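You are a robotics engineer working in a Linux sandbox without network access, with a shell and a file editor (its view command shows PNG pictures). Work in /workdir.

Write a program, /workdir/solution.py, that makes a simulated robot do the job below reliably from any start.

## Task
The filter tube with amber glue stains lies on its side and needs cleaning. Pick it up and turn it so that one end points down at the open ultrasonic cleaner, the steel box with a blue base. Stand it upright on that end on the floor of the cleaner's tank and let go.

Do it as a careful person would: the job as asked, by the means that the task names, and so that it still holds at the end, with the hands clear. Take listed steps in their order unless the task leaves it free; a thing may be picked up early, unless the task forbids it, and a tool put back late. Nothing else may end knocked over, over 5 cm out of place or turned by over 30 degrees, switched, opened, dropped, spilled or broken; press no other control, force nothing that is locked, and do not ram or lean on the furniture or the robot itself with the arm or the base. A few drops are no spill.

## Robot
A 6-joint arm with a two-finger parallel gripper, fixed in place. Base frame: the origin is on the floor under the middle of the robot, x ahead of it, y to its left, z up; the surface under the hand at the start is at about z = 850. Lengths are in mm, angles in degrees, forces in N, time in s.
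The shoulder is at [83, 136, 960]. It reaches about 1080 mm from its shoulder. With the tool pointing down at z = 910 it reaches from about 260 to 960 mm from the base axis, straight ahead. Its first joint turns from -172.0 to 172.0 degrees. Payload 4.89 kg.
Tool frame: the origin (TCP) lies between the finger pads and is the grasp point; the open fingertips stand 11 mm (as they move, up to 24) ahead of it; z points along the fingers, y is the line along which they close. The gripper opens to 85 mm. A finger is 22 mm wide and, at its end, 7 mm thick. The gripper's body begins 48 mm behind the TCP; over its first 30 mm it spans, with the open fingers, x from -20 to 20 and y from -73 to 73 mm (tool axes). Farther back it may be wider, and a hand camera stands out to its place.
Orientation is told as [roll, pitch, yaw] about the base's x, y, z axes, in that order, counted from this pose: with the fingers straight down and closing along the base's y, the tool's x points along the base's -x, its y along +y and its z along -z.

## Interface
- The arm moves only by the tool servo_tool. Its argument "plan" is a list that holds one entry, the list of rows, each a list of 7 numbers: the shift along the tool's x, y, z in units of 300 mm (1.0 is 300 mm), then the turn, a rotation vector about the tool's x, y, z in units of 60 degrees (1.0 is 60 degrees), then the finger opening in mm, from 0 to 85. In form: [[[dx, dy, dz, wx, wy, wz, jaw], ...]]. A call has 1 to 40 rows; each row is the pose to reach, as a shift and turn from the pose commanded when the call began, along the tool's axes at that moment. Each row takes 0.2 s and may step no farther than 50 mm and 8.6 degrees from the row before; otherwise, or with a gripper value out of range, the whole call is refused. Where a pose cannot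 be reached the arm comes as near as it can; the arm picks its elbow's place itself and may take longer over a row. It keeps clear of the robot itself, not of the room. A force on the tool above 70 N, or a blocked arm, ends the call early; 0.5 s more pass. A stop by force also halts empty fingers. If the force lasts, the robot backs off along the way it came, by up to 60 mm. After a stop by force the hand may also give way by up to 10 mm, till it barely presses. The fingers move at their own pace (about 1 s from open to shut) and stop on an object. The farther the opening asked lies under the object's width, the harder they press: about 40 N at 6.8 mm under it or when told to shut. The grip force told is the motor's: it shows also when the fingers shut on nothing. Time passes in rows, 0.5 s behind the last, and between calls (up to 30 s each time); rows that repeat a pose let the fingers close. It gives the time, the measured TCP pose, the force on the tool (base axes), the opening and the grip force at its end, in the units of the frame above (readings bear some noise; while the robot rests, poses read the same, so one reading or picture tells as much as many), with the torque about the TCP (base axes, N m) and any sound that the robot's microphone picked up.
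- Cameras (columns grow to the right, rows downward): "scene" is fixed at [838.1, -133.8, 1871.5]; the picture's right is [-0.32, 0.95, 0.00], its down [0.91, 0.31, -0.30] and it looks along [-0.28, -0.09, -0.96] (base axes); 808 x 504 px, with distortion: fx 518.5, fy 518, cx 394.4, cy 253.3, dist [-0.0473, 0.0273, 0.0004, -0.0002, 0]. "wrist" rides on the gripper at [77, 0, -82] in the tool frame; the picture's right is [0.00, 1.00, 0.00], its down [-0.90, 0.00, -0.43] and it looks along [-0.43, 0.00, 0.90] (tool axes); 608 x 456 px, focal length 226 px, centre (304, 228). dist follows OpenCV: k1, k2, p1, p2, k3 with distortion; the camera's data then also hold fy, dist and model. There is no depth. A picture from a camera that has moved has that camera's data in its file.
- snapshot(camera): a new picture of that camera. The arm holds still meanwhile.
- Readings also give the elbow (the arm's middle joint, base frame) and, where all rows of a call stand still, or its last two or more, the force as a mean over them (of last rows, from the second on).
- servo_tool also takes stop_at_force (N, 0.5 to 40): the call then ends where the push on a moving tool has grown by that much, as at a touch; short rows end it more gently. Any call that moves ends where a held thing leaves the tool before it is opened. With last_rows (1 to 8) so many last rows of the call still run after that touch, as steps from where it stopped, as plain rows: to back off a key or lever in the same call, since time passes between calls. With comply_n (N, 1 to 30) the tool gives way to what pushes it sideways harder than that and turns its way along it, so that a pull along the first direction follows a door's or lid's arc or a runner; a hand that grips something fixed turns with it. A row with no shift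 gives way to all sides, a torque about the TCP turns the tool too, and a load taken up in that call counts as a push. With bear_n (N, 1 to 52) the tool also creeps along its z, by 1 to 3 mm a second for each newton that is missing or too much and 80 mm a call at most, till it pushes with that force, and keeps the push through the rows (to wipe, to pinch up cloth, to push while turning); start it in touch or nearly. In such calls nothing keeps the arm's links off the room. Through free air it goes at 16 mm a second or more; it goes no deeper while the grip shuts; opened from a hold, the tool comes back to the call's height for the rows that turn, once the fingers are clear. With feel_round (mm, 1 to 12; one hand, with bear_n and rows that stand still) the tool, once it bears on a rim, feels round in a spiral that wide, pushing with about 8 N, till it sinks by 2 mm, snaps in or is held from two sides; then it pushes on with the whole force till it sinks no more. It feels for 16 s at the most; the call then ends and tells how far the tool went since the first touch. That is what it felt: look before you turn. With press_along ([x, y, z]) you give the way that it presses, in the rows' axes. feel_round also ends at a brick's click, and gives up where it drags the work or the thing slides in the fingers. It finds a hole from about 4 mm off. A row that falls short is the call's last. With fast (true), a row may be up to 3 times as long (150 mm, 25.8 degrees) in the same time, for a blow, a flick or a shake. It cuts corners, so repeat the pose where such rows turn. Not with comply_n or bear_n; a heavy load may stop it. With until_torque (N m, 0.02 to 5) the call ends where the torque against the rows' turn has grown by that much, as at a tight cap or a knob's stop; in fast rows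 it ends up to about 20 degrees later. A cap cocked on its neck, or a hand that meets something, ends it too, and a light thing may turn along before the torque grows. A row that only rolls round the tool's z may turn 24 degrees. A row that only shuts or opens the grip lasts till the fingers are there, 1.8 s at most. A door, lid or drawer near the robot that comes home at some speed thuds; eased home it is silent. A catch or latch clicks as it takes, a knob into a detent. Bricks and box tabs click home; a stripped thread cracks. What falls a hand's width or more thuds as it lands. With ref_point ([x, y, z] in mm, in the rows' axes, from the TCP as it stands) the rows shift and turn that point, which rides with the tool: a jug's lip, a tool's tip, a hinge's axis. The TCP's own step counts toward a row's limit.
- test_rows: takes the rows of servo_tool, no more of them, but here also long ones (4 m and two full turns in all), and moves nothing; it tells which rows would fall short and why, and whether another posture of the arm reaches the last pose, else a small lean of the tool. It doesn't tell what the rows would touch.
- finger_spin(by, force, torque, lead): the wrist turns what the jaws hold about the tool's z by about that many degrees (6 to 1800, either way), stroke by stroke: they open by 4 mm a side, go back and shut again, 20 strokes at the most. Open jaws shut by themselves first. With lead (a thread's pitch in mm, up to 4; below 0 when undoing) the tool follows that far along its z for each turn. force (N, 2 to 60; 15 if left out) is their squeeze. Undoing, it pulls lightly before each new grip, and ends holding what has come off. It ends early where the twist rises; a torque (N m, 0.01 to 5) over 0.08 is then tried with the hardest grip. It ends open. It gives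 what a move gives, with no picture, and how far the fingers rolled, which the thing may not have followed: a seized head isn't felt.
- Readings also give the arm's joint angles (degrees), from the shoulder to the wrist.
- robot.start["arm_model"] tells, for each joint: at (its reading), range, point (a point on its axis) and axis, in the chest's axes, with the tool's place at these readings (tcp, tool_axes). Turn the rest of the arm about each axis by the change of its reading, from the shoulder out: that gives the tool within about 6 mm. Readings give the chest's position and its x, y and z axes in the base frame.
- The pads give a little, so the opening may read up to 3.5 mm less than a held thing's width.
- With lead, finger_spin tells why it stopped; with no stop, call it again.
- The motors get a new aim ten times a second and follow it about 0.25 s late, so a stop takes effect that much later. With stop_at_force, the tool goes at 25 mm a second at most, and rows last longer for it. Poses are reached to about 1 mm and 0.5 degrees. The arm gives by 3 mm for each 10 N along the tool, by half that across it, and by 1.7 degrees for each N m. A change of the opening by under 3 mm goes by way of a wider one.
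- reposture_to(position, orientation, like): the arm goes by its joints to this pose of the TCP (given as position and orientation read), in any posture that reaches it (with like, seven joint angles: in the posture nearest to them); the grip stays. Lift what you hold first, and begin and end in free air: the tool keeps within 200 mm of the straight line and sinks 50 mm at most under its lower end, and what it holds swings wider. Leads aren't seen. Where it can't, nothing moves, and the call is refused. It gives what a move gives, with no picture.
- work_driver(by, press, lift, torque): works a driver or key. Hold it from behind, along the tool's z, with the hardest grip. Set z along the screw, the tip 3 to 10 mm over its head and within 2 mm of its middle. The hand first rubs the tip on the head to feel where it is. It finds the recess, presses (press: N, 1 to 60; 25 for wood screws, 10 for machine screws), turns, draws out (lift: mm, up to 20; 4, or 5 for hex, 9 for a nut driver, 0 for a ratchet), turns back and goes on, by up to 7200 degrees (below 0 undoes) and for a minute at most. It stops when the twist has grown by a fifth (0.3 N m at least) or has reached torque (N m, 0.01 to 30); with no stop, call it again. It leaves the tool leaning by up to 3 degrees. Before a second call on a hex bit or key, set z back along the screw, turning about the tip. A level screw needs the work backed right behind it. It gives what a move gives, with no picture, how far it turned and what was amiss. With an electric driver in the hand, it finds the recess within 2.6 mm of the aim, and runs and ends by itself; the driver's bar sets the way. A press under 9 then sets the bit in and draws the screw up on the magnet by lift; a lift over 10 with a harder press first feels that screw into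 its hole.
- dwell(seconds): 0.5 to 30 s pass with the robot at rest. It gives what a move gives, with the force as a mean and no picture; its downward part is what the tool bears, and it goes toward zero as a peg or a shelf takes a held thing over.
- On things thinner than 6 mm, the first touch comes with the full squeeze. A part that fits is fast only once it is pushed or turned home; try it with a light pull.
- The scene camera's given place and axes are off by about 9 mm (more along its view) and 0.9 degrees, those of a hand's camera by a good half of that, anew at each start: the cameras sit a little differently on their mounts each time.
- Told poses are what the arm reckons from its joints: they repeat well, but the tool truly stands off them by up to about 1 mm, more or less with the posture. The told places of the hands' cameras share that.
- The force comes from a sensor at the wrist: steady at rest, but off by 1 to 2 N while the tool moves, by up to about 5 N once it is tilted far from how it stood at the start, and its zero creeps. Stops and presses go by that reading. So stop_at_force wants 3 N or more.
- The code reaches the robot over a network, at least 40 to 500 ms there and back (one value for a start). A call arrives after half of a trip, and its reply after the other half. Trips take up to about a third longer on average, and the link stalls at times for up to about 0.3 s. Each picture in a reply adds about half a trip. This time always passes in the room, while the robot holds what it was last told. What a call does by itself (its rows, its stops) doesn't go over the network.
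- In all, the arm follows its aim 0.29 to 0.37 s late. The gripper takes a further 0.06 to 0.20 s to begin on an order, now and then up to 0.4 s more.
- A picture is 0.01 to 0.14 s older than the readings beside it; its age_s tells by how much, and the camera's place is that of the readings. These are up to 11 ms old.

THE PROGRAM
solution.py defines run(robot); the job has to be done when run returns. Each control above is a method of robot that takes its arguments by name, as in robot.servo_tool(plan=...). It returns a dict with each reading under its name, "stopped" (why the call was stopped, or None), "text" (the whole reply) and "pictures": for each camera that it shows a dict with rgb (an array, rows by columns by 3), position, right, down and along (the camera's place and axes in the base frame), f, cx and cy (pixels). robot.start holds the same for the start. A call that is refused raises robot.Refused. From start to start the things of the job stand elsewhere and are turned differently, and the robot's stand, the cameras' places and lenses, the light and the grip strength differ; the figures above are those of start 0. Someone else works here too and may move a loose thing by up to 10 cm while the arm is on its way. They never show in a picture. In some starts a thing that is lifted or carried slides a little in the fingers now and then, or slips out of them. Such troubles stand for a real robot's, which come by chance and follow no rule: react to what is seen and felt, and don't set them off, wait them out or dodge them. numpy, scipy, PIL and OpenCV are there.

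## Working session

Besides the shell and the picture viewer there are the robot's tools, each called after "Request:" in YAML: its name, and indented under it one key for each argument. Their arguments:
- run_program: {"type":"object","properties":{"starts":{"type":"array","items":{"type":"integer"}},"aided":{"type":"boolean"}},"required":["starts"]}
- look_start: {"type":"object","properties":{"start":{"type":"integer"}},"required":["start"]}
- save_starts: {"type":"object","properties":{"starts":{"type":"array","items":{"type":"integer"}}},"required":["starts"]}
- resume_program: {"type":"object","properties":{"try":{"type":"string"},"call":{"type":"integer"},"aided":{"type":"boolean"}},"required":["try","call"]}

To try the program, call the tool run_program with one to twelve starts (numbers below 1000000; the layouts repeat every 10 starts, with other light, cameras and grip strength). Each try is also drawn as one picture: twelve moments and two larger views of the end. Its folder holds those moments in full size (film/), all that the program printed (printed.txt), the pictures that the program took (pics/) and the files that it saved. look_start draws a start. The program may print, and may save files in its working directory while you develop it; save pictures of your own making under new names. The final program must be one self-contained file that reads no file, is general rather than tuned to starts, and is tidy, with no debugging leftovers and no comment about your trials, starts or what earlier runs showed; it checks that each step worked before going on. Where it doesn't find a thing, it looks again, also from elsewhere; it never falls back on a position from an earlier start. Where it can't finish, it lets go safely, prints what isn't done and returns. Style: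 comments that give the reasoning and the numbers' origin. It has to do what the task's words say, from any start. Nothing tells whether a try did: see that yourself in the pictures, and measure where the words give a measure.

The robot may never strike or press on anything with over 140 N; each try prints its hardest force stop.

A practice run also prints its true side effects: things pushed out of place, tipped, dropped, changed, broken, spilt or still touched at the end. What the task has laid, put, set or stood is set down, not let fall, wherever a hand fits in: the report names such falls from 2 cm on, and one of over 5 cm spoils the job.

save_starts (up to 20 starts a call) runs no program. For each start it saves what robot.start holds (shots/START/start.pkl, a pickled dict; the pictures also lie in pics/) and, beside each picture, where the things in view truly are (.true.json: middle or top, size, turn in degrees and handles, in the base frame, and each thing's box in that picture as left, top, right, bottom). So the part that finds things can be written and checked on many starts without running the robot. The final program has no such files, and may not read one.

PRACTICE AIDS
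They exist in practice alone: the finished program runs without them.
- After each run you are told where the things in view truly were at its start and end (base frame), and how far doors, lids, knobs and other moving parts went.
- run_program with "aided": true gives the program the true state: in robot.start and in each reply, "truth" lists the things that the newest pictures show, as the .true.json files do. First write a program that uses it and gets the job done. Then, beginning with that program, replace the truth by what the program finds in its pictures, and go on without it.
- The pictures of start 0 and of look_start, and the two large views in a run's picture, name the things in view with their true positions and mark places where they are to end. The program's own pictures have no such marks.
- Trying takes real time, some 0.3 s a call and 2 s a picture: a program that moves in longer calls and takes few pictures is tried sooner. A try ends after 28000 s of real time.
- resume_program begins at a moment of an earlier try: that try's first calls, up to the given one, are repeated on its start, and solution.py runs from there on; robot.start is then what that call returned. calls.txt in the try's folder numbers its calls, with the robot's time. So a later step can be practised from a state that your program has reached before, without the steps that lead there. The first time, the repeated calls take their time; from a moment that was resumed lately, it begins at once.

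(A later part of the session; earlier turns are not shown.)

```bash
cd /workdir; cat src/c_find.py src/d_arm.py
```

```text
# ---------------------------------------------------------------- finding the tube

def spot_tubes(view, z, middle, reach):
    """Places where a lying tube may be: a strip of its size on which amber and bare steel take
    turns, in each third of its length, with no amber beside it. This leaves out the stained
    disc (too wide and short) and things of wood or brass (evenly coloured)."""
    cell = 2.5

    def rate(amber, steel):
        near = np.ones((1, 9))
        mixed = np.minimum(cv2.dilate(amber, near), cv2.dilate(steel, near))
        thirds = [patch(mixed, cell, x, 0, 36, 22) for x in (-37, 0, 37)]
        beside = [patch(amber, cell, 0, y, 110, 10) for y in (-25, 25)]
        beyond = [patch(amber, cell, x, 0, 10, 24) for x in (-72, 72)]
        solid = cv2.erode(amber, np.ones((3, 15)))
        return (sum(thirds) / 6 + np.minimum.reduce(thirds) / 2 - patch(solid, cell, 0, 0, 80, 22)
                - 0.8 * sum(beside) - 0.2 * sum(beyond))

    amber = np.minimum(view.amber / 0.3, 1)
    bright = np.clip((view.shade - np.median(view.shade[view.grey > 50]) + 0.25) / 0.3, 0, 1)
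    images = amber, bright * (1 - amber) * view.free()
    return search_plane(view, images, z, middle, reach, cell, range(0, 180, 10), rate)


def outline(centres, axes, eye, grow):
    """Points on the outline, seen from eye, of each tube grown by so much all round."""
    to_eye = eye - centres
    along = (to_eye * axes).sum(1, keepdims=True)
    across = to_eye - along * axes
    sine = np.minimum(RADIUS / np.linalg.norm(across, axis=1, keepdims=True), 0.9)
    front = unit(across)
    basis = np.stack([axes, np.cross(axes, front), front], 1)
    ones, wall, arc = np.ones_like(along), RADIUS - 0.9 + grow, np.radians(np.linspace(25, 155, 8))
    parts = []
    for sign in (-1, 1):
        run = np.linspace(-50, 50, 24) * ones
        parts.append((run, sign * wall * np.sqrt(1 - sine ** 2), wall * sine))
        # An end that faces the eye is bounded by its ring's far half, any other by the near half.
        half, ring = np.where(sign * along > HALF, -1, 1), wall + 0.5
        parts.append((sign * (HALF + grow) * ones, ring * np.cos(arc), half * ring * np.sin(arc)))
    local = np.concatenate([np.stack(np.broadcast_arrays(*part), -1) for part in parts], 1)
    return centres[:, None] + local @ basis


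def fit_tube(views, guess, shift=0.0, slide=0.0, turn=0.0, rise=0.0, tip=0.0):
    """Fit the tube's outline to the views: amber inside it, none outside, and a step in
    brightness across it. The spreads tell how far the guess may be off sideways, lengthwise,
    in heading, in height and in tilt. Gives the tube and a score."""
    axes = frame(guess.axis, UP if abs(guess.axis[2]) < 0.99 else level(0))
    layers = [np.dstack([np.minimum(v.amber, 0.5) * 2, v.shade, v.free()]) for v in views]

    def tubes(x):
        return (guess.centre + x[:, :3] @ axes.T,
                unit(guess.axis + np.radians(x[:, 3:]) @ axes[:, :2].T))

    def rate(x):
        total, count = 0.0, 0.0
        for view, image in zip(views, layers):
            px = max(view.pixel_size(guess.centre), 0.6)
            rings = [outline(*tubes(x), view.p, grow)
                     for grow in (-8, -2.5 * px, -px, px, 2.5 * px)]
            deep, inner, near_in, near_out, outer = [np.moveaxis(view.read(image, ring), -1, 0)
                                                     for ring in rings]
            # Each point stands for as much of the outline as the picture shows around it.
            spacing = np.linalg.norm(np.diff(unit(rings[2] - view.p), axis=1), axis=2)
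            spacing = np.minimum(np.roll(spacing, 1, 1), spacing)[:, np.r_[0:63, 62]]
            seen = inner[2] * outer[2] * spacing / spacing.mean(1, keepdims=True)
            colour = deep[0] + inner[0] + near_in[0] - 1.5 * (near_out[0] + outer[0])
            step = np.minimum(np.abs(near_in[1] - near_out[1]), 0.25)
            total += (seen * (colour / 3 + 2 * step)).sum(1)
            count += seen.sum(1)
        return total / np.maximum(count, 30 * len(views))

    x, score = climb(rate, (rise, shift, slide, tip, turn))
    centres, directions = tubes(x[None])
    return Tube(centres[0], directions[0]), score


def is_blotched(view, tube):
    """Whether glue shows on both flanks and bare steel toward both ends. On the tube each of
    these covers a quarter or more; the edge of a coloured thing lacks one of them."""
    wall = skin(tube.centre[None], tube.axis[None], view.p, np.zeros(1)).reshape(-1, 13, 3)
    glue, steel = [view.read(np.float32(mask) * view.free(), wall)
                   for mask in (view.amber > 0.2, np.ptp(view.tint, axis=2) < 0.2)]
    parts = np.array_split(glue, 2, axis=1) + np.array_split(steel, 2)
    return min(part.mean() for part in parts) > 0.1


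def underside(tube):
    """The height of the tube's lowest point."""
    return tube.centre[2] - HALF * abs(tube.axis[2]) - RADIUS * np.hypot(*tube.axis[:2])


def is_upright(tube):
    """A tube topples from a tilt of 14 degrees on (its width over its length)."""
    return skew(tube.axis, UP) < 14


def off_axis(points, tube):
    """Each point's distance from the tube's axis, taken between its ends."""
    along = np.clip((points - tube.centre) @ tube.axis, -HALF, HALF)
    return np.linalg.norm(points - tube.centre - along[:, None] * tube.axis, axis=1)


def guess_tubes(view, points, near):
    """Tubes of any tilt that may explain the amber points around a place, from random pairs.
    What shows of a tube from above lies higher than its radius, and the stained disc lower."""
    points = points[within(points, near, 130) & (points[:, 2] > BENCH + RADIUS)]
    columns, rows = np.rint(view.pixels(points)).astype(int).T
    points = points[cv2.dilate(view.amber, np.ones((5, 5)))[rows, columns] > 0.2]
    # The points lie on the wall: the axis is about 12 mm farther from the camera.
    cores = points + 12 * unit(points - view.p)
    found = []
    for a, b in np.random.default_rng(0).choice(cores, (300, 2)) if len(cores) > 20 else []:
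        if 25 < np.linalg.norm(a - b) < 2 * HALF:
            own = cores[off_axis(cores, Tube((a + b) / 2, unit(a - b))) < RADIUS]
            axis = np.linalg.svd(own - own.mean(0), full_matrices=False)[2][0]
            axis *= 1 if axis[2] > 0 else -1
            low, high = np.percentile((own - own.mean(0)) @ axis, (2, 98))
            # Where part of it is hidden, it is the lower end that lies in or under something.
            middle = high - HALF if axis[2] > 0.5 else (low + high) / 2
            found.append((len(own) * (high - low), own.mean(0) + middle * axis, axis))
    return [Tube(centre, axis) for _, centre, axis in distinct(found)[:3]]


def skin(centres, axes, eye, spins, wide=60):
    """Points on each tube's wall, from end to end, up to wide degrees round from the eye."""
    along, around = np.mgrid[-55:56:2, -wide:wide + 1:10].reshape(2, -1)
    sideways = unit(np.cross(axes, eye - centres))
    front = np.cross(sideways, axes)
    angle = np.radians(around + spins[:, None])[..., None]
    return (centres[:, None] + along[:, None] * axes[:, None]
            + (RADIUS - 1) * (np.cos(angle) * front[:, None] + np.sin(angle) * sideways[:, None]))


def refine_tube(views, tube):
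    """An outline tells height and tilt only to some mm and degrees. They come out better from
    the glue's pattern, which has to fall on the same spots of the wall from all views."""
    eye = np.mean([view.p for view in views], axis=0)
    toward = frame(tube.axis, eye - tube.centre)[:, 0]
    images = [np.minimum(view.amber, 0.5) for view in views]

    def tubes(x):
        return tube.centre + x[:, :1] * toward, unit(tube.axis + np.radians(x[:, 1:]) * toward)

    def rate(x):
        points = skin(*tubes(x), eye, np.zeros(len(x)), 30)
        values = np.array([view.read(image, points) for view, image in zip(views, images)])
        return values.mean(0).var(1) / (values.var(2).mean(0) + 1e-6)

    centres, axes = tubes(climb(rate, (3, 4), 6)[0][None])
    return fit_tube(views, Tube(centres[0], axes[0]), 1, 1, 1)[0]


def follow_slide(before, held, now):
    """Where the tube sits in the hand in the view now, given where it sat in the view before.
    The glue's pattern is matched, as it looks the same in any light and before any background.
    Gives the tube in the tool frame and the pattern's correlation."""
    def pattern(view, points):
        image = np.dstack([np.minimum(view.amber, 0.5), view.free() * (view.grey > 25)])
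        return np.moveaxis(view.read(image, points @ view.tool.R.T + view.tool.p), -1, 0)

    def tubes(x):
        # Between the pads it can slide in their plane, pivot on them, and spin a little.
        turn = Rotation.from_rotvec(np.outer(x[:, 2], (0, 1, 0)), degrees=True)
        return turn.apply(held.centre - pads) + pads + x[:, [0, 4, 1]], turn.apply(held.axis)

    def rate(x):
        values, visible = pattern(now, skin(*tubes(x), eye, x[:, 3]))
        weight = visible * known
        share = weight.sum(1, keepdims=True) + 1e-6
        a, b = [v - (weight * v).sum(1, keepdims=True) / share for v in (model, values)]
        ab, aa, bb = [(weight * product).sum(1) for product in (a * b, a * a, b * b)]
        # A pose that hides much of the pattern could match by chance, so it counts for less.
        return ab / np.sqrt(aa * bb + 1e-6) * np.minimum(share[:, 0] / (0.6 * known.sum() + 1), 1)

    pads = np.array([0.0, 0.0, 13.0])
    eye = (before.p - before.tool.p) @ before.tool.R
    model, known = pattern(before, skin(held.centre[None], held.axis[None], eye, np.zeros(1)))
    x, score = max((climb(rate, np.array([2, 2, 3, 2, 0.3]) * wide, 16) for wide in (1, 5)),
                   key=lambda result: result[1])
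    centres, axes = tubes(x[None])
    return Tube(centres[0], axes[0]), score


# ---------------------------------------------------------------- finding the cleaner

Cleaner = namedtuple("Cleaner", "centre yaw")   # middle of its top; the lid is at yaw + 90


def spot_cleaners(view, middle, reach):
    """Places where the cleaner may be: a frame of its size at its height that is brighter than
    the tank's walls within it and, mostly, than what lies outside it."""
    cell = 4.0

    def rate(shade, free):
        total = 0
        for k, step in enumerate([(1, 0), (0, 1)]):
            rise = np.roll(shade, -1, 1 - k) - np.roll(shade, 1, 1 - k)
            rise = np.clip(rise / 0.25, -1, 1) * (cv2.erode(free, np.ones((3, 3))) > 0.99)
            size = (1, 130) if k == 0 else (145, 1)
            for sign in (-1, 1):
                inner, outer = [sign * patch(rise, cell, *(sign * half[k] * np.array(step)), *size)
                                for half in (FRAME, BOX)]
                total = total + inner / 6 - outer / 12
        return total

    return search_plane(view, (view.shade, view.free()), RIM - BEVEL, middle, reach, cell,
                        range(0, 180, 4), rate)


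def fit_cleaner(views, guess, shift=5.0, turn=3.0):
    """Fit the frame's edges to the views. Gives the cleaner and a score."""
    def sides(half, grow):
        run = np.linspace(-1, 1, 20)[:, None] * (np.array(half) - 14)
        return np.vstack([run * np.eye(2)[1 - k] + sign * (half[k] + grow) * np.eye(2)[k]
                          for k in (0, 1) for sign in (-1, 1)])

    def placed(x, local):
        turn = np.exp(1j * np.radians(guess.yaw + x[:, 2:]))
        spot = (local @ (1, 1j)) * turn + x[:, :1] + 1j * x[:, 1:2]
        return middle + np.stack([spot.real, spot.imag, 0 * spot.real], -1)

    def rate(x):
        total, count = 0.0, 0.0
        for view, image in zip(views, layers):
            px = max(view.pixel_size(guess.centre), 1.0)
            for half, onto, weight in ((FRAME, 1, 2), (BOX, -1, 1)):
                for off in (0.8 * px, 2 * px):
                    bright, dark = [view.read(image, placed(x, sides(half, sign * onto * off)))
                                    for sign in (1, -1)]
                    seen = weight * bright[..., 1] * dark[..., 1]
                    total += (seen * np.tanh((bright[..., 0] - dark[..., 0]) / 0.3)).sum(1)
                    count += seen.sum(1)
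        return total / np.maximum(count, 160 * len(views))

    middle = np.array([*guess.centre[:2], RIM - BEVEL])
    layers = [np.dstack([view.shade, view.free()]) for view in views]
    x, score = climb(rate, (shift, shift, turn), 10)
    return Cleaner(middle + (x[0], x[1], BEVEL), guess.yaw + x[2]), score


def cleaner_axes(cleaner):
    return np.column_stack([level(cleaner.yaw), level(cleaner.yaw + 90), UP])


def standing_tube(views, foot, yaw):
    """The tube that stands on a floor of the tank's size round foot, or None. Its top shows as a
    bright ring round a dark bore, within 2 mm of one spot at its height in all views. One that
    leans has its top against a wall, so spots within 6 mm of a wall don't count."""
    reach = np.array(TANK) - RADIUS - 6
    x, y = np.mgrid[-reach[0]:reach[0], -reach[1]:reach[1]]
    local = np.dstack([x, y, np.full_like(x, 2 * HALF)]).reshape(-1, 1, 3)
    tops = foot + local @ frame(UP, level(yaw)).T
    circle = np.array([level(angle) for angle in range(0, 360, 20)])
    contrast = []
    for view in views:
        steps = view.read(view.shade, tops + 12 * circle) - view.read(view.shade, tops + 6 * circle)
        all_round = np.percentile(steps, 20, axis=1).reshape(x.shape)
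        contrast.append(cv2.dilate(all_round, np.ones((5, 5))))
    contrast = cv2.blur(np.min(contrast, axis=0), (3, 3))
    tube, score = fit_tube(views, Tube(tops[contrast.argmax(), 0] - HALF * UP, UP))
    # A standing tube gives a contrast of about 0.9 and a score of 0.4; an empty tank 0.1 for both.
    return tube if contrast.max() > 0.45 and score > 0.2 else None


def turn_to_lid(cleaner, eye, points):
    """The frame looks the same turned by half a turn. The lid is on the side where edges are
    seen in its place, and none behind it. Gives None where that is not clear."""
    votes = []
    for yaw in (cleaner.yaw, cleaner.yaw + 180):
        hinge = cleaner.centre + BOX[1] * level(yaw + 90)
        axes = frame(about(level(yaw), -12.5) @ UP, level(yaw))
        seen, start = (points - hinge) @ axes, (eye - hinge) @ axes
        crossing = start + (seen - start) * (start[1] / (start[1] - seen[:, 1:2] + 1e-9))
        on = (abs(seen[:, 0]) < BOX[0] + 15) & (abs(seen[:, 1]) < 20) & (seen[:, 2] > 40)
        behind = ((seen[:, 1] * np.sign(start[1]) < -30) & (abs(crossing[:, 0]) < BOX[0] - 15)
                  & (abs(crossing[:, 2] - LID / 2) < LID / 2 - 25))
        votes.append(on.sum() - behind.sum())
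    if max(votes) < 0.1 * min(votes) or abs(votes[0] - votes[1]) < 50:
        return None
    return Cleaner(cleaner.centre, cleaner.yaw + 180 * (votes[1] > votes[0]))


# ---------------------------------------------------------------- the arm and the room

class Arm:
    """Kinematics of the six joints, with the lengths taken from the robot's own model. The
    elbow stays up and the wrist stays on the side on which it starts."""

    def __init__(self, start):
        model, used = start["arm_model"], [0, 1, 3, 4, 5, 6]     # the model's third joint is fixed
        points = np.array(model["point"], float)[used] + start["chest position"]
        axes = np.array(model["axis"], float)[used]
        tcp = np.array(model["tcp"], float) + start["chest position"]
        self.limits = np.array(model["range"], float)[used].T
        self.base = np.array([*points[0, :2], points[1, 2]])
        links = np.diff(points[1:4], axis=0)
        self.upper, self.fore = np.linalg.norm(np.cross(links, axes[1]), axis=1)
        self.offset = (points[4] - points[0]) @ axes[1]
        self.link, self.hand = (points[4] - tcp) @ axes[4], (tcp - points[4]) @ axes[5]

    def posture(self, q):
        """The tool's pose, and points along the middle of the links, the forearm's first."""
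        ahead, left, a = level(q[0]), level(q[0] + 90), np.radians(q)
        elbow = self.base + self.upper * (ahead * np.sin(a[1]) + UP * np.cos(a[1]))
        first = elbow + self.fore * (ahead * np.sin(a[1] + a[2]) + UP * np.cos(a[1] + a[2]))
        link = ahead * np.cos(a[1] + a[2] - a[3]) - UP * np.sin(a[1] + a[2] - a[3])
        z = left * np.cos(a[4]) + np.cross(left, link) * np.sin(a[4])
        x = -link * np.cos(a[5]) - np.cross(z, link) * np.sin(a[5])
        second = first + self.offset * left
        third = second + self.link * link
        # The wrists' housings stand out 15 to 20 mm behind their joints. The upper arm runs
        # 138 mm to the left, like the shoulder; only its outer half comes over the bench.
        spine = [(elbow + 7 * left, first + 7 * left, 20), (first - 15 * left, second, 6),
                 (second - 20 * link, third, 5), (third - 20 * z, third + 75 * z, 4),
                 (elbow, elbow + 150 * left, 6),
                 ((self.base + elbow) / 2 + 138 * left, elbow + 138 * left, 11)]
        return Pose(third + self.hand * z, frame(z, x)), np.vstack([np.linspace(*s) for s in spine])

    def joints(self, pose, margin=1.5):
        """The joint angles for a pose, or None if it is out of reach or near a limit."""
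        x, z = pose.R[:, 0], pose.R[:, 2]
        wrist = pose.p - self.hand * z - self.base
        if np.hypot(*wrist[:2]) < self.offset + 50:
            return None
        turn = heading(wrist) - np.degrees(np.arcsin(self.offset / np.hypot(*wrist[:2])))
        ahead, left = level(turn), level(turn + 90)
        link = unit(np.cross(z, left))
        out, up = (wrist - self.link * link) @ np.column_stack([ahead, UP])
        upper, fore = self.upper, self.fore
        cosine = (out ** 2 + up ** 2 - upper ** 2 - fore ** 2) / (2 * upper * fore)
        # A straight elbow and a straight wrist are singular: stay 8 margins off them.
        if max(abs(cosine), abs(z @ left)) > np.cos(np.radians(8 * max(margin, 0))):
            return None
        elbow = np.arccos(cosine)
        lift = np.arctan2(out, up) - np.arctan2(fore * np.sin(elbow), upper + fore * cosine)
        pitch = lift + elbow + np.arctan2(link[2], link @ ahead)
        roll = np.arctan2(-x @ np.cross(z, link), -x @ link)
        q = np.degrees([np.radians(turn), lift, elbow, pitch, np.arccos(z @ left), roll])
        return q if np.all((q > self.limits[0] + margin) & (q < self.limits[1] - margin)) else None


def box_points(low, high, step=9.0):
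    ticks = [np.linspace(a, b, int(np.ceil(abs(b - a) / step)) + 1) for a, b in zip(low, high)]
    points = np.stack(np.meshgrid(*ticks), -1).reshape(-1, 3)
    return points[((points == low) | (points == high)).any(1)]


def tube_points(tube):
    axes = frame(tube.axis, UP if abs(tube.axis[2]) < 0.9 else level(0))
    return np.array([tube.centre + axes @ (RADIUS * level(angle) + along * UP)
                     for angle in range(0, 360, 30) for along in np.linspace(-HALF, HALF, 15)])


@lru_cache
def hand_points(jaw):
    """Points on the fingertips and points on the rest of the hand, in the tool frame. Behind
    the fingers come the gripper's round base, a box on its back and the camera on its stalk."""
    boxes = finger_boxes(jaw)
    tips = [box_points(*box, 5.0) for box in boxes[[0, 1, 4, 5]]]
    rest = [box_points(*box) for box in boxes[[2, 3, 6, 7]]]
    base = [38 * level(a) - z * UP for a in range(0, 360, 15) for z in range(88, 150, 10)]
    back = box_points((-58, -18, -125), (-34, 18, -87))
    stalk = box_points((37, -7, -128), (68, 7, -103))
    camera = box_points((-14,) * 3, (14,) * 3, 5.0) @ about(level(90), -25.5).T + (81, 0, -101)
    return np.vstack(tips), np.vstack(rest + [base, back, stalk, camera])


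class Room:
    """A height map of the bench: everything under a seen point counts as solid. The cleaner's
    bright steel gives few points, so it is drawn in from its sizes."""

    CELL = 2.5
    SPAN = 1250.0       # half the map's side, beyond the arm's reach
    RADII = np.array([0, 2.5, 5, 7.5, 10, 15, 20, 30, 40, 50, 60, 70, 80, 90])
    MAST = box_points((-125, -225, 2000), (-75, -175, 2001), 2.0)   # on the robot's own stand

    def __init__(self, points=np.zeros((0, 3)), cleaner=None):
        ticks = np.arange(-self.SPAN, self.SPAN + 1, self.CELL)
        height = np.full((len(ticks),) * 2, BENCH, np.float32)
        if cleaner is None:
            # Its lid may then stand anywhere but right by the robot.
            height[np.hypot(ticks[:, None], ticks) > 450] = RIM + LID
        else:
            points = np.vstack([points, self.cleaner_points(cleaner)])
        points = np.vstack([points, self.MAST])
        np.maximum.at(height, self.cells(points), points[:, 2])
        # Layer k holds the highest thing within RADII[k] of each place.
        layers = [height]
        for step in np.diff(self.RADII):
            size = 2 * int(step / self.CELL) + 1
            shape = cv2.MORPH_ELLIPSE if size > 3 or len(layers) % 2 else cv2.MORPH_RECT
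            layers.append(cv2.dilate(layers[-1], cv2.getStructuringElement(shape, (size, size))))
        self.layers = np.dstack(layers)

    @staticmethod
    def cleaner_points(cleaner):
        x, y = np.mgrid[-BOX[0]:BOX[0] + 1, -BOX[1]:BOX[1] + 55].reshape(2, -1)
        z = np.where((abs(x) < TANK[0]) & (abs(y) < TANK[1]), FLOOR - RIM, 0.0)
        # At its steepest, 100 degrees, the lid rises 5.7 mm per mm, from 6 mm before its hinge.
        z = np.where(y > BOX[1] - 6, np.minimum(8 + 5.7 * (y - BOX[1] + 6), LID + 3), z)
        return cleaner.centre + np.column_stack([x, y, z]) @ cleaner_axes(cleaner).T

    def cells(self, points):
        index = np.clip(points[:, :2] + self.SPAN, 0, 2 * self.SPAN) / self.CELL
        return tuple(np.rint(index).astype(int).T)

    def height(self, points):
        return self.layers[self.cells(points)][:, 0]

    def clearance(self, points):
        """The least distance of the points from anything, up to 90; negative inside something."""
        above = (points[:, 2:] - self.layers[self.cells(points)]).min(0)
        if above[0] < 0:
            return float(above[0])
        across = (self.RADII + np.r_[0, self.RADII[:-1]]) / 2
        return float(min(np.hypot(across, np.maximum(above, 0)).min(), self.RADII[-1]))


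def around_cleaner(points, cleaner):
    """Which points may belong to the cleaner or its lid."""
    x, y, z = ((points - cleaner.centre) @ cleaner_axes(cleaner)).T
    return (abs(x) < BOX[0] + 15) & (y > -BOX[1] - 15) & (y < BOX[1] + np.where(z > 0, 75, 15))
```

```bash
cd /workdir; cat src/e_plan.py
```

```text
# ---------------------------------------------------------------- planning

JAW = 40.0          # opening to straddle the tube; a wider one would not fit between it and a wall
RELEASE = 52.0      # opening to let go, with 11 mm to each side
BITE = 13.0         # how far a pad's corner reaches past the tube's axis: 1.5 mm off the ground
HOVER = 40.0        # this far over the grasp the fingertips are clear of the tube
APPROACH = 80.0     # from this far over the grasp the hand goes down straight and slowly
OVER = RIM - FLOOR + 27.0   # this far over its place the tube's foot is clear of the rim
LINK = 55.0         # radius of the arm's links, with the 6 mm by which its model may be off
SKIM = 4.0          # fingertips this far over the tube's axis can roll it, and clear a tray's rim

# In the tank the tube's top stands only 16 mm above the rim, so it is held near that end. The
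# angles between fingers and tube, best first, let the hand clear both the bench and the rim.
NEAR_THE_END = (42, 46)
FROM_THE_SIDE = (58, 54, 62, 66, 48)
FROM_ABOVE = (20, 12, 30)

# held is the tube in the tool frame; step is the sidestep that frees it from a wall.
Grasp = namedtuple("Grasp", "score pose held bite step")


def raised(pose, height):
    return Pose(pose.p + height * UP, pose.R)


class Planner:
    """Finds poses and routes that the arm reaches and that keep clear of the room."""

    def __init__(self, start):
        self.arm = Arm(start)
        tool = reading(start)
        self.camera = (start["pictures"]["wrist"]["position"] - tool.p) @ tool.R
        self.room = Room()
        self.failed = []        # grasp poses that did not work

    def gap_at(self, q, body):
        """The clearance of the arm and of the body, which rides on the tool, in this posture."""
        pose, spine = self.arm.posture(q)
        points = body @ pose.R.T + pose.p
        to_forearm = np.linalg.norm(points[::7, None] - spine[:20:2], axis=2).min()
        return min(self.room.clearance(points), min(self.room.clearance(spine), to_forearm) - LINK)

    def gap(self, poses, body):
        """The least clearance over these poses; minus infinity if one is out of reach."""
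        postures = [self.arm.joints(pose) for pose in poses]
        if any(q is None for q in postures):
            return -np.inf
        return min(self.gap_at(q, body) for q in postures)

    def highest(self, pose, lift):
        """The pose raised by up to lift, as far as the arm reaches."""
        steps = itertools.takewhile(lambda step: self.arm.joints(raised(pose, step)) is not None,
                                    np.arange(10, lift + 10, 10))
        return raised(pose, max(steps, default=0))

    def route(self, start, goal, body):
        """Postures that lead from start to goal: straight in the joints if that is clear, else
        over a raised or a random posture. None if there is no such way."""
        first, last = self.arm.joints(start, -5), self.arm.joints(goal)
        if first is None or last is None:
            return None
        wanted = min(30, self.gap_at(first, body) - 2, self.gap_at(last, body) - 2)
        random = np.random.default_rng(0)
        ways = [[]] + [[self.arm.joints(raised(pose, height)) for pose in ends]
                       for height in (80, 160, 240) for ends in ([start], [goal], [start, goal])]
        ways += [[first + (last - first) * random.uniform(0.1, 0.9, 6) + random.normal(0, stray, 6)]
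                 for stray in 5 + np.arange(400) / 10]
        for way in ways:
            if any(q is None for q in way):
                continue
            # A posture counts only if it is the one that the arm would take for its own pose.
            found = [self.arm.joints(self.arm.posture(q)[0]) for q in way]
            if any(f is None or abs(f - q).max() > 1 for f, q in zip(found, way)):
                continue
            path = np.vstack([np.linspace(a, b, int(abs(b - a).max() / 1.5) + 2)[1:]
                              for a, b in zip([first] + way, way + [last])])
            if all(self.gap_at(q, body) >= wanted for q in random.permutation(path)):
                return path
        return None

    def lookout(self, target, height, turn, lean, shifts, body):
        """Poses with the camera about this high over the target, which then shows above the
        fingers, and moved by each of the shifts. The hand's heading is turned from the way
        away from the robot. Where that can't be had, the nearest thing to it that can."""
        outward = heading(target - self.arm.base)
        choices = itertools.product(range(0, 301, 30), (0, 40, -40, 80, 160), (0, 10, 20),
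                                    (0, 20, -20, 45, -45))
        for back, higher, more, aside in sorted(
                choices, key=lambda c: c[0] + 0.8 * abs(c[1]) + 2 * c[2] + 1.2 * abs(c[3])):
            R = leaning(outward + turn + aside, lean + more)
            # The camera looks 25 degrees behind the fingers; the free part of its picture is
            # centred 17 degrees ahead of that.
            ahead = height * np.tan(np.radians(lean - 8)) * level(outward + turn + aside)
            eye = target + (height + higher) * UP - ahead - back * level(outward)
            poses = [Pose(eye + shift - R @ self.camera, R) for shift in shifts]
            if self.gap(poses, body) >= 25:
                return poses
        raise Setback("the hand camera can't get a view of the place")

    def place(self, held, cleaner, heads=None):
        """The pose that stands the held tube on the tank's floor with the most room for the
        hand and arm, and that clearance. The fingers have one of the headings, by default any.
        The tube keeps 18 mm from the walls."""
        body = np.vstack(hand_points(RELEASE))
        best = (-np.inf, -np.inf, None)
        for head in cleaner.yaw + np.arange(0, 360, 15) if heads is None else heads:
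            R = frame(-UP, level(head)) @ frame(held.axis, UP).T
            for ahead, aside in itertools.product((0, 12, 24, 34), (0, -16, 16)):
                shift = ahead * level(head) + aside * level(head + 90)
                if np.any(abs(shift @ cleaner_axes(cleaner))[:2] > np.array(TANK) - RADIUS - 18):
                    continue
                pose = Pose(cleaner.centre + shift + (FLOOR + HALF - RIM) * UP - R @ held.centre, R)
                if any(self.arm.joints(raised(pose, h), 3) is None for h in (0, OVER)):
                    break
                # The lid is nearest on the way down, so the way counts too.
                gap = self.gap([raised(pose, h) for h in (0, OVER / 2, OVER)], body)
                score = min(gap, 15) - 0.05 * np.linalg.norm(shift) - 0.01 * abs(
                    self.arm.joints(pose)[4] - 90)
                best = max(best, (score, gap, pose), key=lambda b: b[0])
        return best[2], best[1]

    def sidestep(self, pose, ground):
        """The least shift along the closing line after which no wall stands under the fingers
        or between them, or None. A rim reads some mm too low, so all that is over 5.5 mm counts;
        the fingers just stop on flatter things."""
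        reach, tip = JAW / 2 + 15, finger_tip(JAW)
        low = box_points((-11, -reach, tip - 30), (11, reach, tip), 2.5) @ pose.R.T + pose.p
        low = low[low[:, 2] < ground + RADIUS + 2]
        for shift in np.outer((0, 6, -6, 11, -11, 16, -16, 22, -22), level(heading(pose.R[:, 1]))):
            if np.sum(self.room.height(low + shift) > ground + 5.5) <= 0.01 * len(low):
                return shift
        return None

    def grasps(self, tube, angles, offsets, rolls):
        """Clear grasps, best first. The fingers make one of the angles with the tube, hold it
        at one of the offsets behind its middle, and may be rolled round it to reach farther."""
        tips, rest = hand_points(JAW)
        # The last joint has a gap in its range. A hand twisted by 8 degrees gets past it, and
        # the pads then turn the tube into line as they shut.
        lying = not is_upright(tube)
        twists = (0, 4, -4, 8, -8) if lying else range(0, 360, 20)
        found = []
        for axis, angle, side, twist, roll in itertools.product(
                (tube.axis, -tube.axis), angles, (1, -1), twists, rolls):
            lean = 90 - angle + np.degrees(np.arctan2(axis[2], np.hypot(*axis[:2])))
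            R = about(axis, roll) @ leaning(heading(axis) + twist, lean, side)
            along = unit(axis - R[:, 1] * (axis @ R[:, 1]))
            back = unit(along * (along @ R[:, 2]) - R[:, 2])
            corner = finger_tip(2 * RADIUS) * abs(R[:, 2] @ back) + 11 * abs(R[:, 0] @ back)
            # A rolled hand has one finger lower than the other, and so can't go as deep.
            bite = BITE - (JAW / 2 + 7.5) * abs(R[2, 1])
            for offset in offsets if abs(lean) < 65 else ():
                grip = tube.centre - offset * axis
                pose = Pose(grip + (corner - bite) * back, R)
                if any(np.linalg.norm(pose.p - old.p) < 12 and turn_between(R, old.R) < 20
                       for old in self.failed):
                    continue
                gap = self.gap([raised(pose, h) for h in (APPROACH, bite + SKIM)], rest)
                if gap < 3 or self.room.clearance(tips @ R.T + raised(pose, bite + SKIM).p) < 1:
                    continue
                step = self.sidestep(pose, grip[2] - RADIUS)
                if step is None:
                    continue
                gap = min(gap, self.gap([Pose(pose.p + step, R)], rest))
                if gap > 3:
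                    # In mm of clearance: the camera on top sees best, and plain grasps are safest.
                    score = (min(gap, 15) + 2 * side - 0.3 * np.linalg.norm(step)
                             - 0.6 * lying * abs(twist) - 0.3 * abs(angle - angles[0])
                             - 0.1 * abs(offset - offsets[0]))
                    held = to_tool(Tube(grip + offset * along, along), pose)
                    found.append(Grasp(score, pose, held, bite, step))
        return sorted(found, key=lambda grasp: -grasp.score)

    def final_grasp(self, tube, cleaner, gaps):
        """A grasp with which the tube can be stood in the tank, or None. gaps collects the
        clearance at the tank for each kind of hold, so that it is worked out only once."""
        angles = FROM_ABOVE if is_upright(tube) else FROM_THE_SIDE
        best = (-np.inf, None)
        for rolls in ((0,), (5, -5)):
            for grasp in self.grasps(tube, angles, NEAR_THE_END, rolls):
                if grasp.score + 10 <= best[0]:
                    break
                kind = tuple(np.round(grasp.held.centre))
                if kind not in gaps:
                    gaps[kind] = self.place(grasp.held, cleaner)[1]
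                # The boxes' corners, which come nearest to the rim, stand well out of the hand.
                if gaps[kind] > 1:
                    best = max(best, (grasp.score + min(gaps[kind], 10), grasp), key=lambda b: b[0])
            if best[1]:
                break
        return best[1]

    def any_grasp(self, tube):
        """A grasp that serves to move the tube to a better place, or None. One near the end
        comes first, as only that lets the hand stand the tube up on the bench."""
        plain = (90, 75, 60, 40, 20), (0, 20, 35, 45)
        for choice in ((FROM_THE_SIDE, NEAR_THE_END, (0,)),
                       (*plain, (0,)), (*plain, (8, -8)), (*plain, (16, -16))):
            for grasp in self.grasps(tube, *choice):
                return grasp
        return None

    def rests(self, held, home, upright):
        """Yield poses that lay or stand the held tube on clear ground, nearest first to how it
        first lay. The ground has to be clear beside the tube too, for the fingers."""
        tips, rest = hand_points(JAW)
        ground = home.centre[2] - RADIUS
        length, height = (28, HALF) if upright else (HALF + 3, RADIUS)
        patch = np.mgrid[-length:length + 1:2.5, -28:29:2.5, 0:1].reshape(3, -1).T
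        ticks = range(-150, 151, 15)
        for x, y, turn in sorted(itertools.product(ticks, ticks, range(-90, 90, 15)),
                                 key=lambda c: np.hypot(c[0], c[1]) + 1.5 * abs(c[2])):
            centre = np.r_[home.centre[:2] + (x, y), ground + height]
            ahead = level(heading(home.axis) + turn)
            heights = self.room.height(centre + patch @ frame(UP, ahead).T)
            if np.percentile(heights, 99) > ground + 3:
                continue
            for roll, sign in itertools.product((0,) if upright else (0, 8, -8, 16, -16), (1, -1)):
                axes = frame(-UP, sign * ahead) if upright else frame(sign * ahead, -UP)
                R = about(ahead, roll) @ axes @ frame(held.axis, UP).T
                pose = Pose(centre - R @ held.centre, R)
                if roll and (tips @ R.T + pose.p)[:, 2].min() < ground:
                    continue
                if self.gap([pose, raised(pose, APPROACH)], rest) > 5:
                    yield pose
                    break

    def better_place(self, held, home, cleaner):
        """A pose that puts the held tube down so that it can be taken for the tank, or None.
        Where the lid bars a hand from the side, it is stood up, to be taken from above."""
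        gaps = {}
        for upright in (False, True):
            for pose in itertools.islice(self.rests(held, home, upright), 0, 24, 4):
                if self.final_grasp(to_base(held, pose), cleaner, gaps):
                    return pose
        return None
```

```bash
cd /workdir; cat src/f_job.py
```

```text
# ---------------------------------------------------------------- moving

def reading(reply):
    turn = Rotation.from_euler("xyz", reply["orientation"], degrees=True).as_matrix()
    return Pose(np.array(reply["position"], float), turn @ np.diag([-1.0, 1.0, -1.0]))


class Hand:
    """Moves the tool and takes pictures. Rows count from the pose last commanded, kept as aim."""

    def __init__(self, robot):
        self.robot, self.reply = robot, robot.start
        self.aim, self.jaw = reading(robot.start), 85.0
        self.mount = np.zeros(6)

    @property
    def pose(self):
        return reading(self.reply)

    @property
    def holds(self):
        """The tube reads 28.5 mm; the pads may give by 3.5."""
        return self.jaw == 0 and 23 < self.reply["width"] < 33

    def follow(self, poses, **options):
        """Go through the poses; False if the robot stopped on the way."""
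        for first in range(0, len(poses), 40):
            part = poses[first:first + 40]
            rows = [np.r_[(p - self.aim.p) @ self.aim.R / 300,
                          Rotation.from_matrix(self.aim.R.T @ R).as_rotvec(degrees=True) / 60,
                          self.jaw].tolist() for p, R in part]
            self.reply = self.robot.servo_tool(plan=[rows], **options)
            if (self.reply["stopped"] or np.linalg.norm(self.pose.p - part[-1].p) > 12
                    or turn_between(self.pose.R, part[-1].R) > 4):
                self.aim = self.pose
                return False
            self.aim = part[-1]
        return True

    def line(self, goal, step=25.0, touch=None):
        """Go straight to the goal, by step mm a row; with touch, only until that force is felt."""
        start = self.aim
        shift = goal.p - start.p
        turn = Rotation.from_matrix(start.R.T @ goal.R).as_rotvec(degrees=True)
        rows = int(max(np.linalg.norm(shift) / step, np.linalg.norm(turn) / 6)) + 1
        poses = [Pose(start.p + t * shift, start.R @ about(turn, t))
                 for t in np.linspace(0, 1, rows + 1)[1:]]
        return self.follow(poses, stop_at_force=touch) if touch else self.follow(poses + [goal])

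    def grip(self, jaw):
        self.jaw = float(jaw)
        self.follow([self.aim] * 2)

    def look(self, camera="wrist"):
        picture = self.robot.snapshot(camera=camera)["pictures"][camera]
        if camera == "scene":
            return View(picture)
        view = View(picture, self.pose, self.reply["width"])
        view.correct(self.mount)
        return view


# ---------------------------------------------------------------- the job

STEREO = 45.0       # shift between the pictures of a height scan
GOES = 20           # the job takes one go, or two with a regrasp; the rest are for setbacks


class Job:
    def __init__(self, robot):
        self.hand, self.planner = Hand(robot), Planner(robot.start)
        self.bearing = heading(self.hand.aim.p - self.planner.arm.base)     # of the work place
        self.samples = []                   # the views on which the hand camera is calibrated
        self.turns = itertools.cycle((0, 50, -50))      # each new close look is from another side
        self.cleaner = None
        self.cleaner_moved = False
        self.points = np.zeros((0, 3))      # edges of all things but the tube and the cleaner
        self.home = None                    # where the tube first lay
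        self.ground = None                  # the points as they were then
        self.last_seen = None               # where it was last seen, or should have come to rest
        self.held = None                    # where it sits in the hand, in the tool frame
        self.taken_at = None                # the pose in which it was taken

    # -- getting about

    def body(self):
        points = np.vstack(hand_points(self.hand.jaw if self.held is None else 2 * RADIUS))
        return points if self.held is None else np.vstack([points, tube_points(self.held)])

    def check(self, arrived):
        if self.held is not None and not self.hand.holds:
            tube, self.held = to_base(self.held, self.hand.pose), None
            ground = self.planner.room.height(tube.centre[None])[0]
            below = np.r_[tube.centre[:2], ground + RADIUS]
            self.last_seen = Tube(below, level(heading(tube.axis)))
            raise Setback("the tube slipped out of the fingers")
        if not arrived:
            raise Setback(f"the arm did not get where it should ({self.hand.reply['stopped']})")

    def travel(self, goal):
        path = self.planner.route(self.hand.aim, goal, self.body())
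        if path is None:
            raise Setback("there is no clear way for the arm")
        # Keep only as many of the postures as rows of at most 35 mm and 7 degrees need.
        poses = [self.planner.arm.posture(q)[0] for q in path]
        rows = [self.hand.aim]
        for pose, (p, R) in zip(poses, poses[1:]):
            if np.linalg.norm(p - rows[-1].p) > 35 or turn_between(R, rows[-1].R) > 7:
                rows.append(pose)
        self.check(self.hand.follow(rows[1:] + [goal, goal]))

    def rise(self, height):
        """Go straight up to this height, or as near to it as the arm reaches."""
        top = self.planner.highest(self.hand.aim, height - self.hand.aim.p[2])
        if top.p[2] > self.hand.aim.p[2]:
            self.check(self.hand.line(top))

    def views_of(self, target, height, turn, lean, shifts=(np.zeros(3),)):
        views = []
        for pose in self.planner.lookout(target, height, turn, lean, shifts, self.body()):
            self.travel(pose)
            views.append(self.hand.look())
        return views

    def scan(self, target, height, turn, lean, more=()):
        """Views of the target, and the edge points that the first three of them give."""
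        outward = heading(target - self.planner.arm.base)
        shifts = [np.zeros(3), -STEREO * level(outward), STEREO * level(outward + 90), *more]
        views = self.views_of(target, height, turn, lean, shifts)
        # Near views improve the calibration; beyond a dozen views it no longer changes.
        if len(self.samples) < 12:
            self.samples += views[:1] + views[3:]
            self.hand.mount = calibrate(self.samples)
        for view in views:
            view.correct(self.hand.mount)
        points = edge_points(*views[:3])
        # The robot's own foot and shoulder show in some views.
        return views, points[~within(points, self.planner.arm.base, 250)]

    def remember(self, *clouds):
        points = np.vstack(clouds)
        self.points = points[~around_cleaner(points, self.cleaner)]
        self.planner.room = Room(self.points, self.cleaner)

    # -- looking

    def search(self, spot):
        """Yield the places that spot(view, middle, reach) finds: first in the scene camera's
        picture, then with the hand camera from ever farther round. The scene camera looks
        again each time, as the arm may have hidden the thing."""
        base = self.planner.arm.base
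        yield from spot(self.hand.look("scene"), base, 1100)
        for turn in (0, -35, 35, -70, 70):
            target = (base + 650 * level(self.bearing + turn)) * (1, 1, 0) + BENCH * UP
            try:
                view, = self.views_of(target, 520, 0, 15)
            except Setback:
                continue
            yield from spot(view, target, 600)
            yield from spot(self.hand.look("scene"), base, 1100)

    def calibrate(self):
        """Look at one busy part of the bench from four sides, which fixes the camera's mount."""
        base, scene = self.planner.arm.base, self.hand.look("scene")
        spots = (spot_tubes(scene, BENCH + RADIUS, base, 1100)[:1]
                 + spot_cleaners(scene, base, 1100)[:1])
        toward = sum(unit(point - base) for _, point, _ in spots)
        target = (base + 560 * level(heading(toward))) * (1, 1, 0) + BENCH * UP
        self.samples = [self.views_of(target, 490, turn, lean)[0]
                        for turn, lean in ((-160, 10), (-80, 30), (0, 30), (80, 30))]
        self.hand.mount = calibrate(self.samples)

    def find_cleaner(self):
        def spot(view, middle, reach):
            # Other things' edges reach a score of 0.5, the cleaner's 0.6 to 1.
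            return [find for find in spot_cleaners(view, middle, reach)[:2] if find[0] > 0.55]

        for (_, point, _), turn in zip(self.search(spot), itertools.cycle((0, 70, -70))):
            views, points = self.scan(point, 320, turn, 20)
            _, point, yaw = spot_cleaners(views[0], point, 250)[0]
            cleaner, score = fit_cleaner(views, Cleaner(point, yaw))
            cleaner = turn_to_lid(cleaner, views[0].p, points) if score > 0.35 else None
            if cleaner is not None:
                self.cleaner, self.cleaner_moved = cleaner, False
                self.remember(points)
                return
        raise Setback("the cleaner was not found")

    def survey(self, place):
        """Map the bench from the robot out to just beyond a place, as the arm will lie low over
        all of that. One scan shows a strip 250 mm deep. Gives a view of the place."""
        base = self.planner.arm.base * (1, 1, 0)
        outward = place * (1, 1, 0) - base
        far = max(np.linalg.norm(outward) + 80, 400)
        clouds = [self.points[~within(self.points, place, 250)]]
        for reach in np.linspace(400, far, int(np.ceil((far - 400) / 250)) + 1):
            views, points = self.scan(base + reach * unit(outward) + place[2] * UP, 450, 0, 12)
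            clouds.append(points)
        self.remember(*clouds)
        return views[0]

    def study(self, guess):
        """The tube's pose from close views of a place, or None if it is not there."""
        view = self.survey(guess.centre)
        score, point, head = spot_tubes(view, guess.centre[2], guess.centre, 200)[0]
        if score > 0.5:
            guess = Tube(point, level(head))
        # Views from both sides of the tube give its height and its tilt.
        side = 100 * level(heading(guess.axis) + 90)
        views, close = self.scan(guess.centre, 250, next(self.turns), 20, (side, -side))
        # Beside other stains the best spot may be a false one, so several guesses are fitted.
        guesses = [guess] + guess_tubes(views[0], close, guess.centre) + [
            Tube(point, level(head))
            for _, point, head in spot_tubes(views[0], guess.centre[2], guess.centre, 150)[:2]]
        fits = [fit_tube(views, fit_tube(views, g, 8, 8, 8, 10, 10)[0], 2, 2, 2, 3, 3)
                for g in guesses]
        # The tube scores 0.6 to 0.8, other stained things up to 0.5.
        fits = [(tube, score) for tube, score in fits if score > 0.4
                and underside(tube) > BENCH - 10 and any(is_blotched(v, tube) for v in views)]
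        if not fits:
            return None
        tube = refine_tube(views, max(fits, key=lambda fit: fit[1])[0])
        if abs(tube.axis[2]) < 0.06:    # within the fit's error of lying flat
            tube = Tube(tube.centre, level(heading(tube.axis)))

        # The tube's own points are taken out of the map, and with them those of a wall that it
        # touches. Such a wall is put back from the map made while the tube lay elsewhere.
        low = within(self.points, tube.centre, 150) & (self.points[:, 2] < BENCH + 42)
        clouds = [self.points[~low & (off_axis(self.points, tube) > RADIUS + 10)],
                  close[off_axis(close, tube) > RADIUS + 5]]
        if self.ground is not None:
            clouds.append(self.ground[off_axis(self.ground, tube) <= RADIUS + 5])
        self.remember(*clouds)
        if self.home is None:
            self.home, self.ground = tube, self.points
        return tube

    def find_tube(self):
        def spot(view, middle, reach):
            # The tube scores 0.6 to 0.8, but half that where it leans or lies by other stains.
            # Its last known place is a better guess than such a doubtful find.
            found = [(score, Tube(point, level(head))) for score, point, head
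                     in spot_tubes(view, BENCH + RADIUS, middle, reach)[:2] if score > 0.3]
            found += [(0.55, self.last_seen)] if self.last_seen else []
            return [guess for _, guess in sorted(found, key=lambda find: -find[0])]

        if self.last_seen and is_upright(self.last_seen):
            tube = self.find_standing(self.last_seen.centre - HALF * UP)
            if tube is not None:
                return tube
        tried = []
        for guess in self.search(spot):
            if all(np.linalg.norm(guess.centre - place) > 50 for place in tried):
                tried.append(guess.centre)
                tube = self.study(guess)
                if tube is not None:
                    return tube
        raise Setback("the tube was not found")

    def find_standing(self, foot, yaw=0.0):
        """The tube that stands upright near this place, seen from two sides, or None."""
        side = 75 * level(heading(foot - self.planner.arm.base) + 90)
        views = self.views_of(foot + 2 * HALF * UP, 245, 0, 15, (side, -side))
        return standing_tube(views, foot, yaw)

    def stands_in_tank(self):
        foot = self.cleaner.centre + (FLOOR - RIM) * UP
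        return self.find_standing(foot, self.cleaner.yaw) is not None

    # -- handling

    def confirm(self, tube, aside, along):
        """Look whether the tube is still within so many mm (and degrees) of where it was.
        Gives its pose and the view."""
        view = self.hand.look()
        seen, score = fit_tube([view], tube, aside / 2, along / 3, aside / 2)
        off = max(np.linalg.norm(seen.centre - tube.centre), skew(seen.axis, tube.axis))
        if score < 0.4 or off > aside:
            raise Setback("the tube is not where it was")
        return seen, view

    def pick(self, tube, grasp):
        """Take the tube and lift it off. Gives a view of it in the hand."""
        hand = self.hand
        self.travel(raised(grasp.pose, APPROACH))
        hand.grip(JAW)
        self.check(hand.line(raised(grasp.pose, HOVER), 5, touch=8))
        seen, _ = self.confirm(tube, 6, 6)
        grip = grasp.pose.p - tube.centre
        pose = Pose(grasp.pose.p + seen.centre - tube.centre
                    + (grip @ tube.axis) * (seen.axis - tube.axis), grasp.pose.R)
        self.check(hand.line(raised(pose, HOVER)))

        # Down to the tube's upper half, aside so as to roll it off a wall, and on down.
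        self.planner.failed.append(grasp.pose)      # until it has worked
        hand.line(raised(pose, grasp.bite + SKIM), 3, touch=5)
        if grasp.step.any():
            hand.line(Pose(hand.aim.p + grasp.step, pose.R), 3, touch=6)
        if not hand.line(Pose(np.r_[hand.aim.p[:2], pose.p[2]], pose.R), 1.5, touch=4):
            hand.line(raised(hand.aim, 1.5))
        if hand.pose.p[2] > pose.p[2] + grasp.bite - 3:
            raise Setback("the fingers did not get past the tube's middle")
        seen, _ = self.confirm(Tube(seen.centre + 0.5 * grasp.step, seen.axis), 25, 3)

        hand.grip(0)
        if not hand.holds:
            raise Setback("the fingers did not shut on the tube")
        # Shutting has centred the tube and turned it into line, but has left its height and tilt.
        held = to_tool(seen, hand.pose)
        held = Tube(held.centre * (1, 0, 1), unit(held.axis * (1, 0, 1)))
        seen, view = self.confirm(to_base(held, hand.pose), 8, 4)
        held = to_tool(seen, hand.pose)
        self.held = Tube(held.centre, held.axis * np.sign(held.axis @ grasp.held.axis))
        self.taken_at = hand.pose
        self.planner.failed.pop()
        self.check(hand.line(raised(hand.aim, HOVER), 8))
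        return view

    def let_go(self, jaw, lift):
        """Open the fingers and draw them straight up, off the tube."""
        self.last_seen, self.held = to_base(self.held, self.hand.pose), None
        self.hand.grip(jaw)
        top = self.hand.aim.p[2] + lift
        self.check(self.hand.line(self.planner.highest(self.hand.aim, HOVER), 5, touch=8))
        self.rise(top)

    def feel_down(self, pose, above, below):
        """Lower the held tube toward the pose; whether it touched within these bounds of it."""
        free = self.hand.line(raised(pose, above), 5, touch=6)
        self.check(True)
        touched = free and not self.hand.line(raised(pose, -below), 1.5, touch=4)
        self.check(True)
        return touched

    def track(self, gripped):
        """Look how the tube sits in the hand now. Gives the view."""
        view = self.hand.look()
        held, alike = follow_slide(*gripped, view)
        # A true match gives 0.9 and more. With less, the tube has swung far round the pads.
        if alike < 0.7:
            self.put_down(self.taken_at)
            raise Setback("the tube turned too far in the fingers")
        self.held = held
        return view

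    def stand(self, gripped):
        """Carry the tube over the tank, turned upright, set it on the floor and let go."""
        self.rise(RIM + 60)
        self.track(gripped)
        heads = None
        for _ in range(6):
            pose, gap = self.planner.place(self.held, self.cleaner, heads)
            if gap < 0:
                raise Setback("the hand would not clear the cleaner with the tube held like this")
            heads = heading(pose.R[:, 2]) + np.array([0, -8, 8])
            self.travel(raised(pose, OVER))
            view = self.track(gripped)
            seen, score = fit_cleaner([view], self.cleaner, 2, 1)
            if score < 0.25 or np.linalg.norm(seen.centre - self.cleaner.centre) > 12:
                self.cleaner_moved = True
                raise Setback("the cleaner is not where it was")
            tube = to_base(self.held, pose)
            # Lower it only if it still sits as planned, far from the tilt at which it topples.
            if skew(tube.axis, UP) < 3 and abs(tube.centre[2] - FLOOR - HALF) < 4:
                if self.feel_down(pose, 12, 10):
                    return self.let_go(RELEASE, OVER)
                self.check(self.hand.line(raised(pose, OVER), 10))
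                self.track(gripped)
        raise Setback("the tube did not come down on the tank's floor")

    def put_down(self, pose):
        """Put the tube down, feeling the way from so high that it might hang from the pads."""
        self.rise(RIM + 60)
        self.travel(self.planner.highest(pose, 2 * HALF + 20))
        self.feel_down(pose, 12, 10)
        self.let_go(JAW, APPROACH)

    def clear_hand(self):
        """Put down what the hand holds, and take the open hand up, clear of everything."""
        if self.held is not None:
            better = self.planner.better_place(self.held, self.home, self.cleaner)
            self.put_down(better or self.taken_at)
        if self.hand.jaw < JAW:
            self.hand.grip(JAW)
        self.rise(RIM + 80)
        self.hand.grip(85)

    def attempt(self):
        """One go at the job from whatever state things are in; True when it is done."""
        self.clear_hand()
        if self.cleaner is None or self.cleaner_moved:
            self.planner.room = Room()
            self.rise(SKY)
            if not self.samples:
                self.calibrate()
            self.find_cleaner()
        if self.last_seen and around_cleaner(self.last_seen.centre, self.cleaner):
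            if self.stands_in_tank():
                return True
        tube = self.last_seen = self.find_tube()
        final = self.planner.final_grasp(tube, self.cleaner, {})
        grasp = final or self.planner.any_grasp(tube)
        if grasp is None:
            raise Setback("the fingers can't get at the tube where it lies")
        view = self.pick(tube, grasp)
        if final is None:
            return False        # the next go begins by putting it down in a better place
        self.stand((view, self.held))
        self.clear_hand()
        if not self.stands_in_tank():
            raise Setback("the tube did not stay upright")
        return True


def run(robot):
    # A picture with nothing usable in it shows as an error of the numeric libraries. That is a
    # reason to look again like any other, and none to leave the tube hanging in the hand.
    setbacks = (Setback, robot.Refused, ValueError, IndexError, cv2.error)
    job = Job(robot)
    for _ in range(GOES):
        try:
            if job.attempt():
                print("Done: the tube stands upright on the floor of the cleaner's tank.")
                return
        except setbacks as setback:
            print(f"Setback: {setback}.")
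    try:
        job.clear_hand()
    except setbacks as setback:
        print(f"The hand could not be taken clear: {setback}.")
    print("Not done: the tube does not stand in the cleaner's tank.")
```

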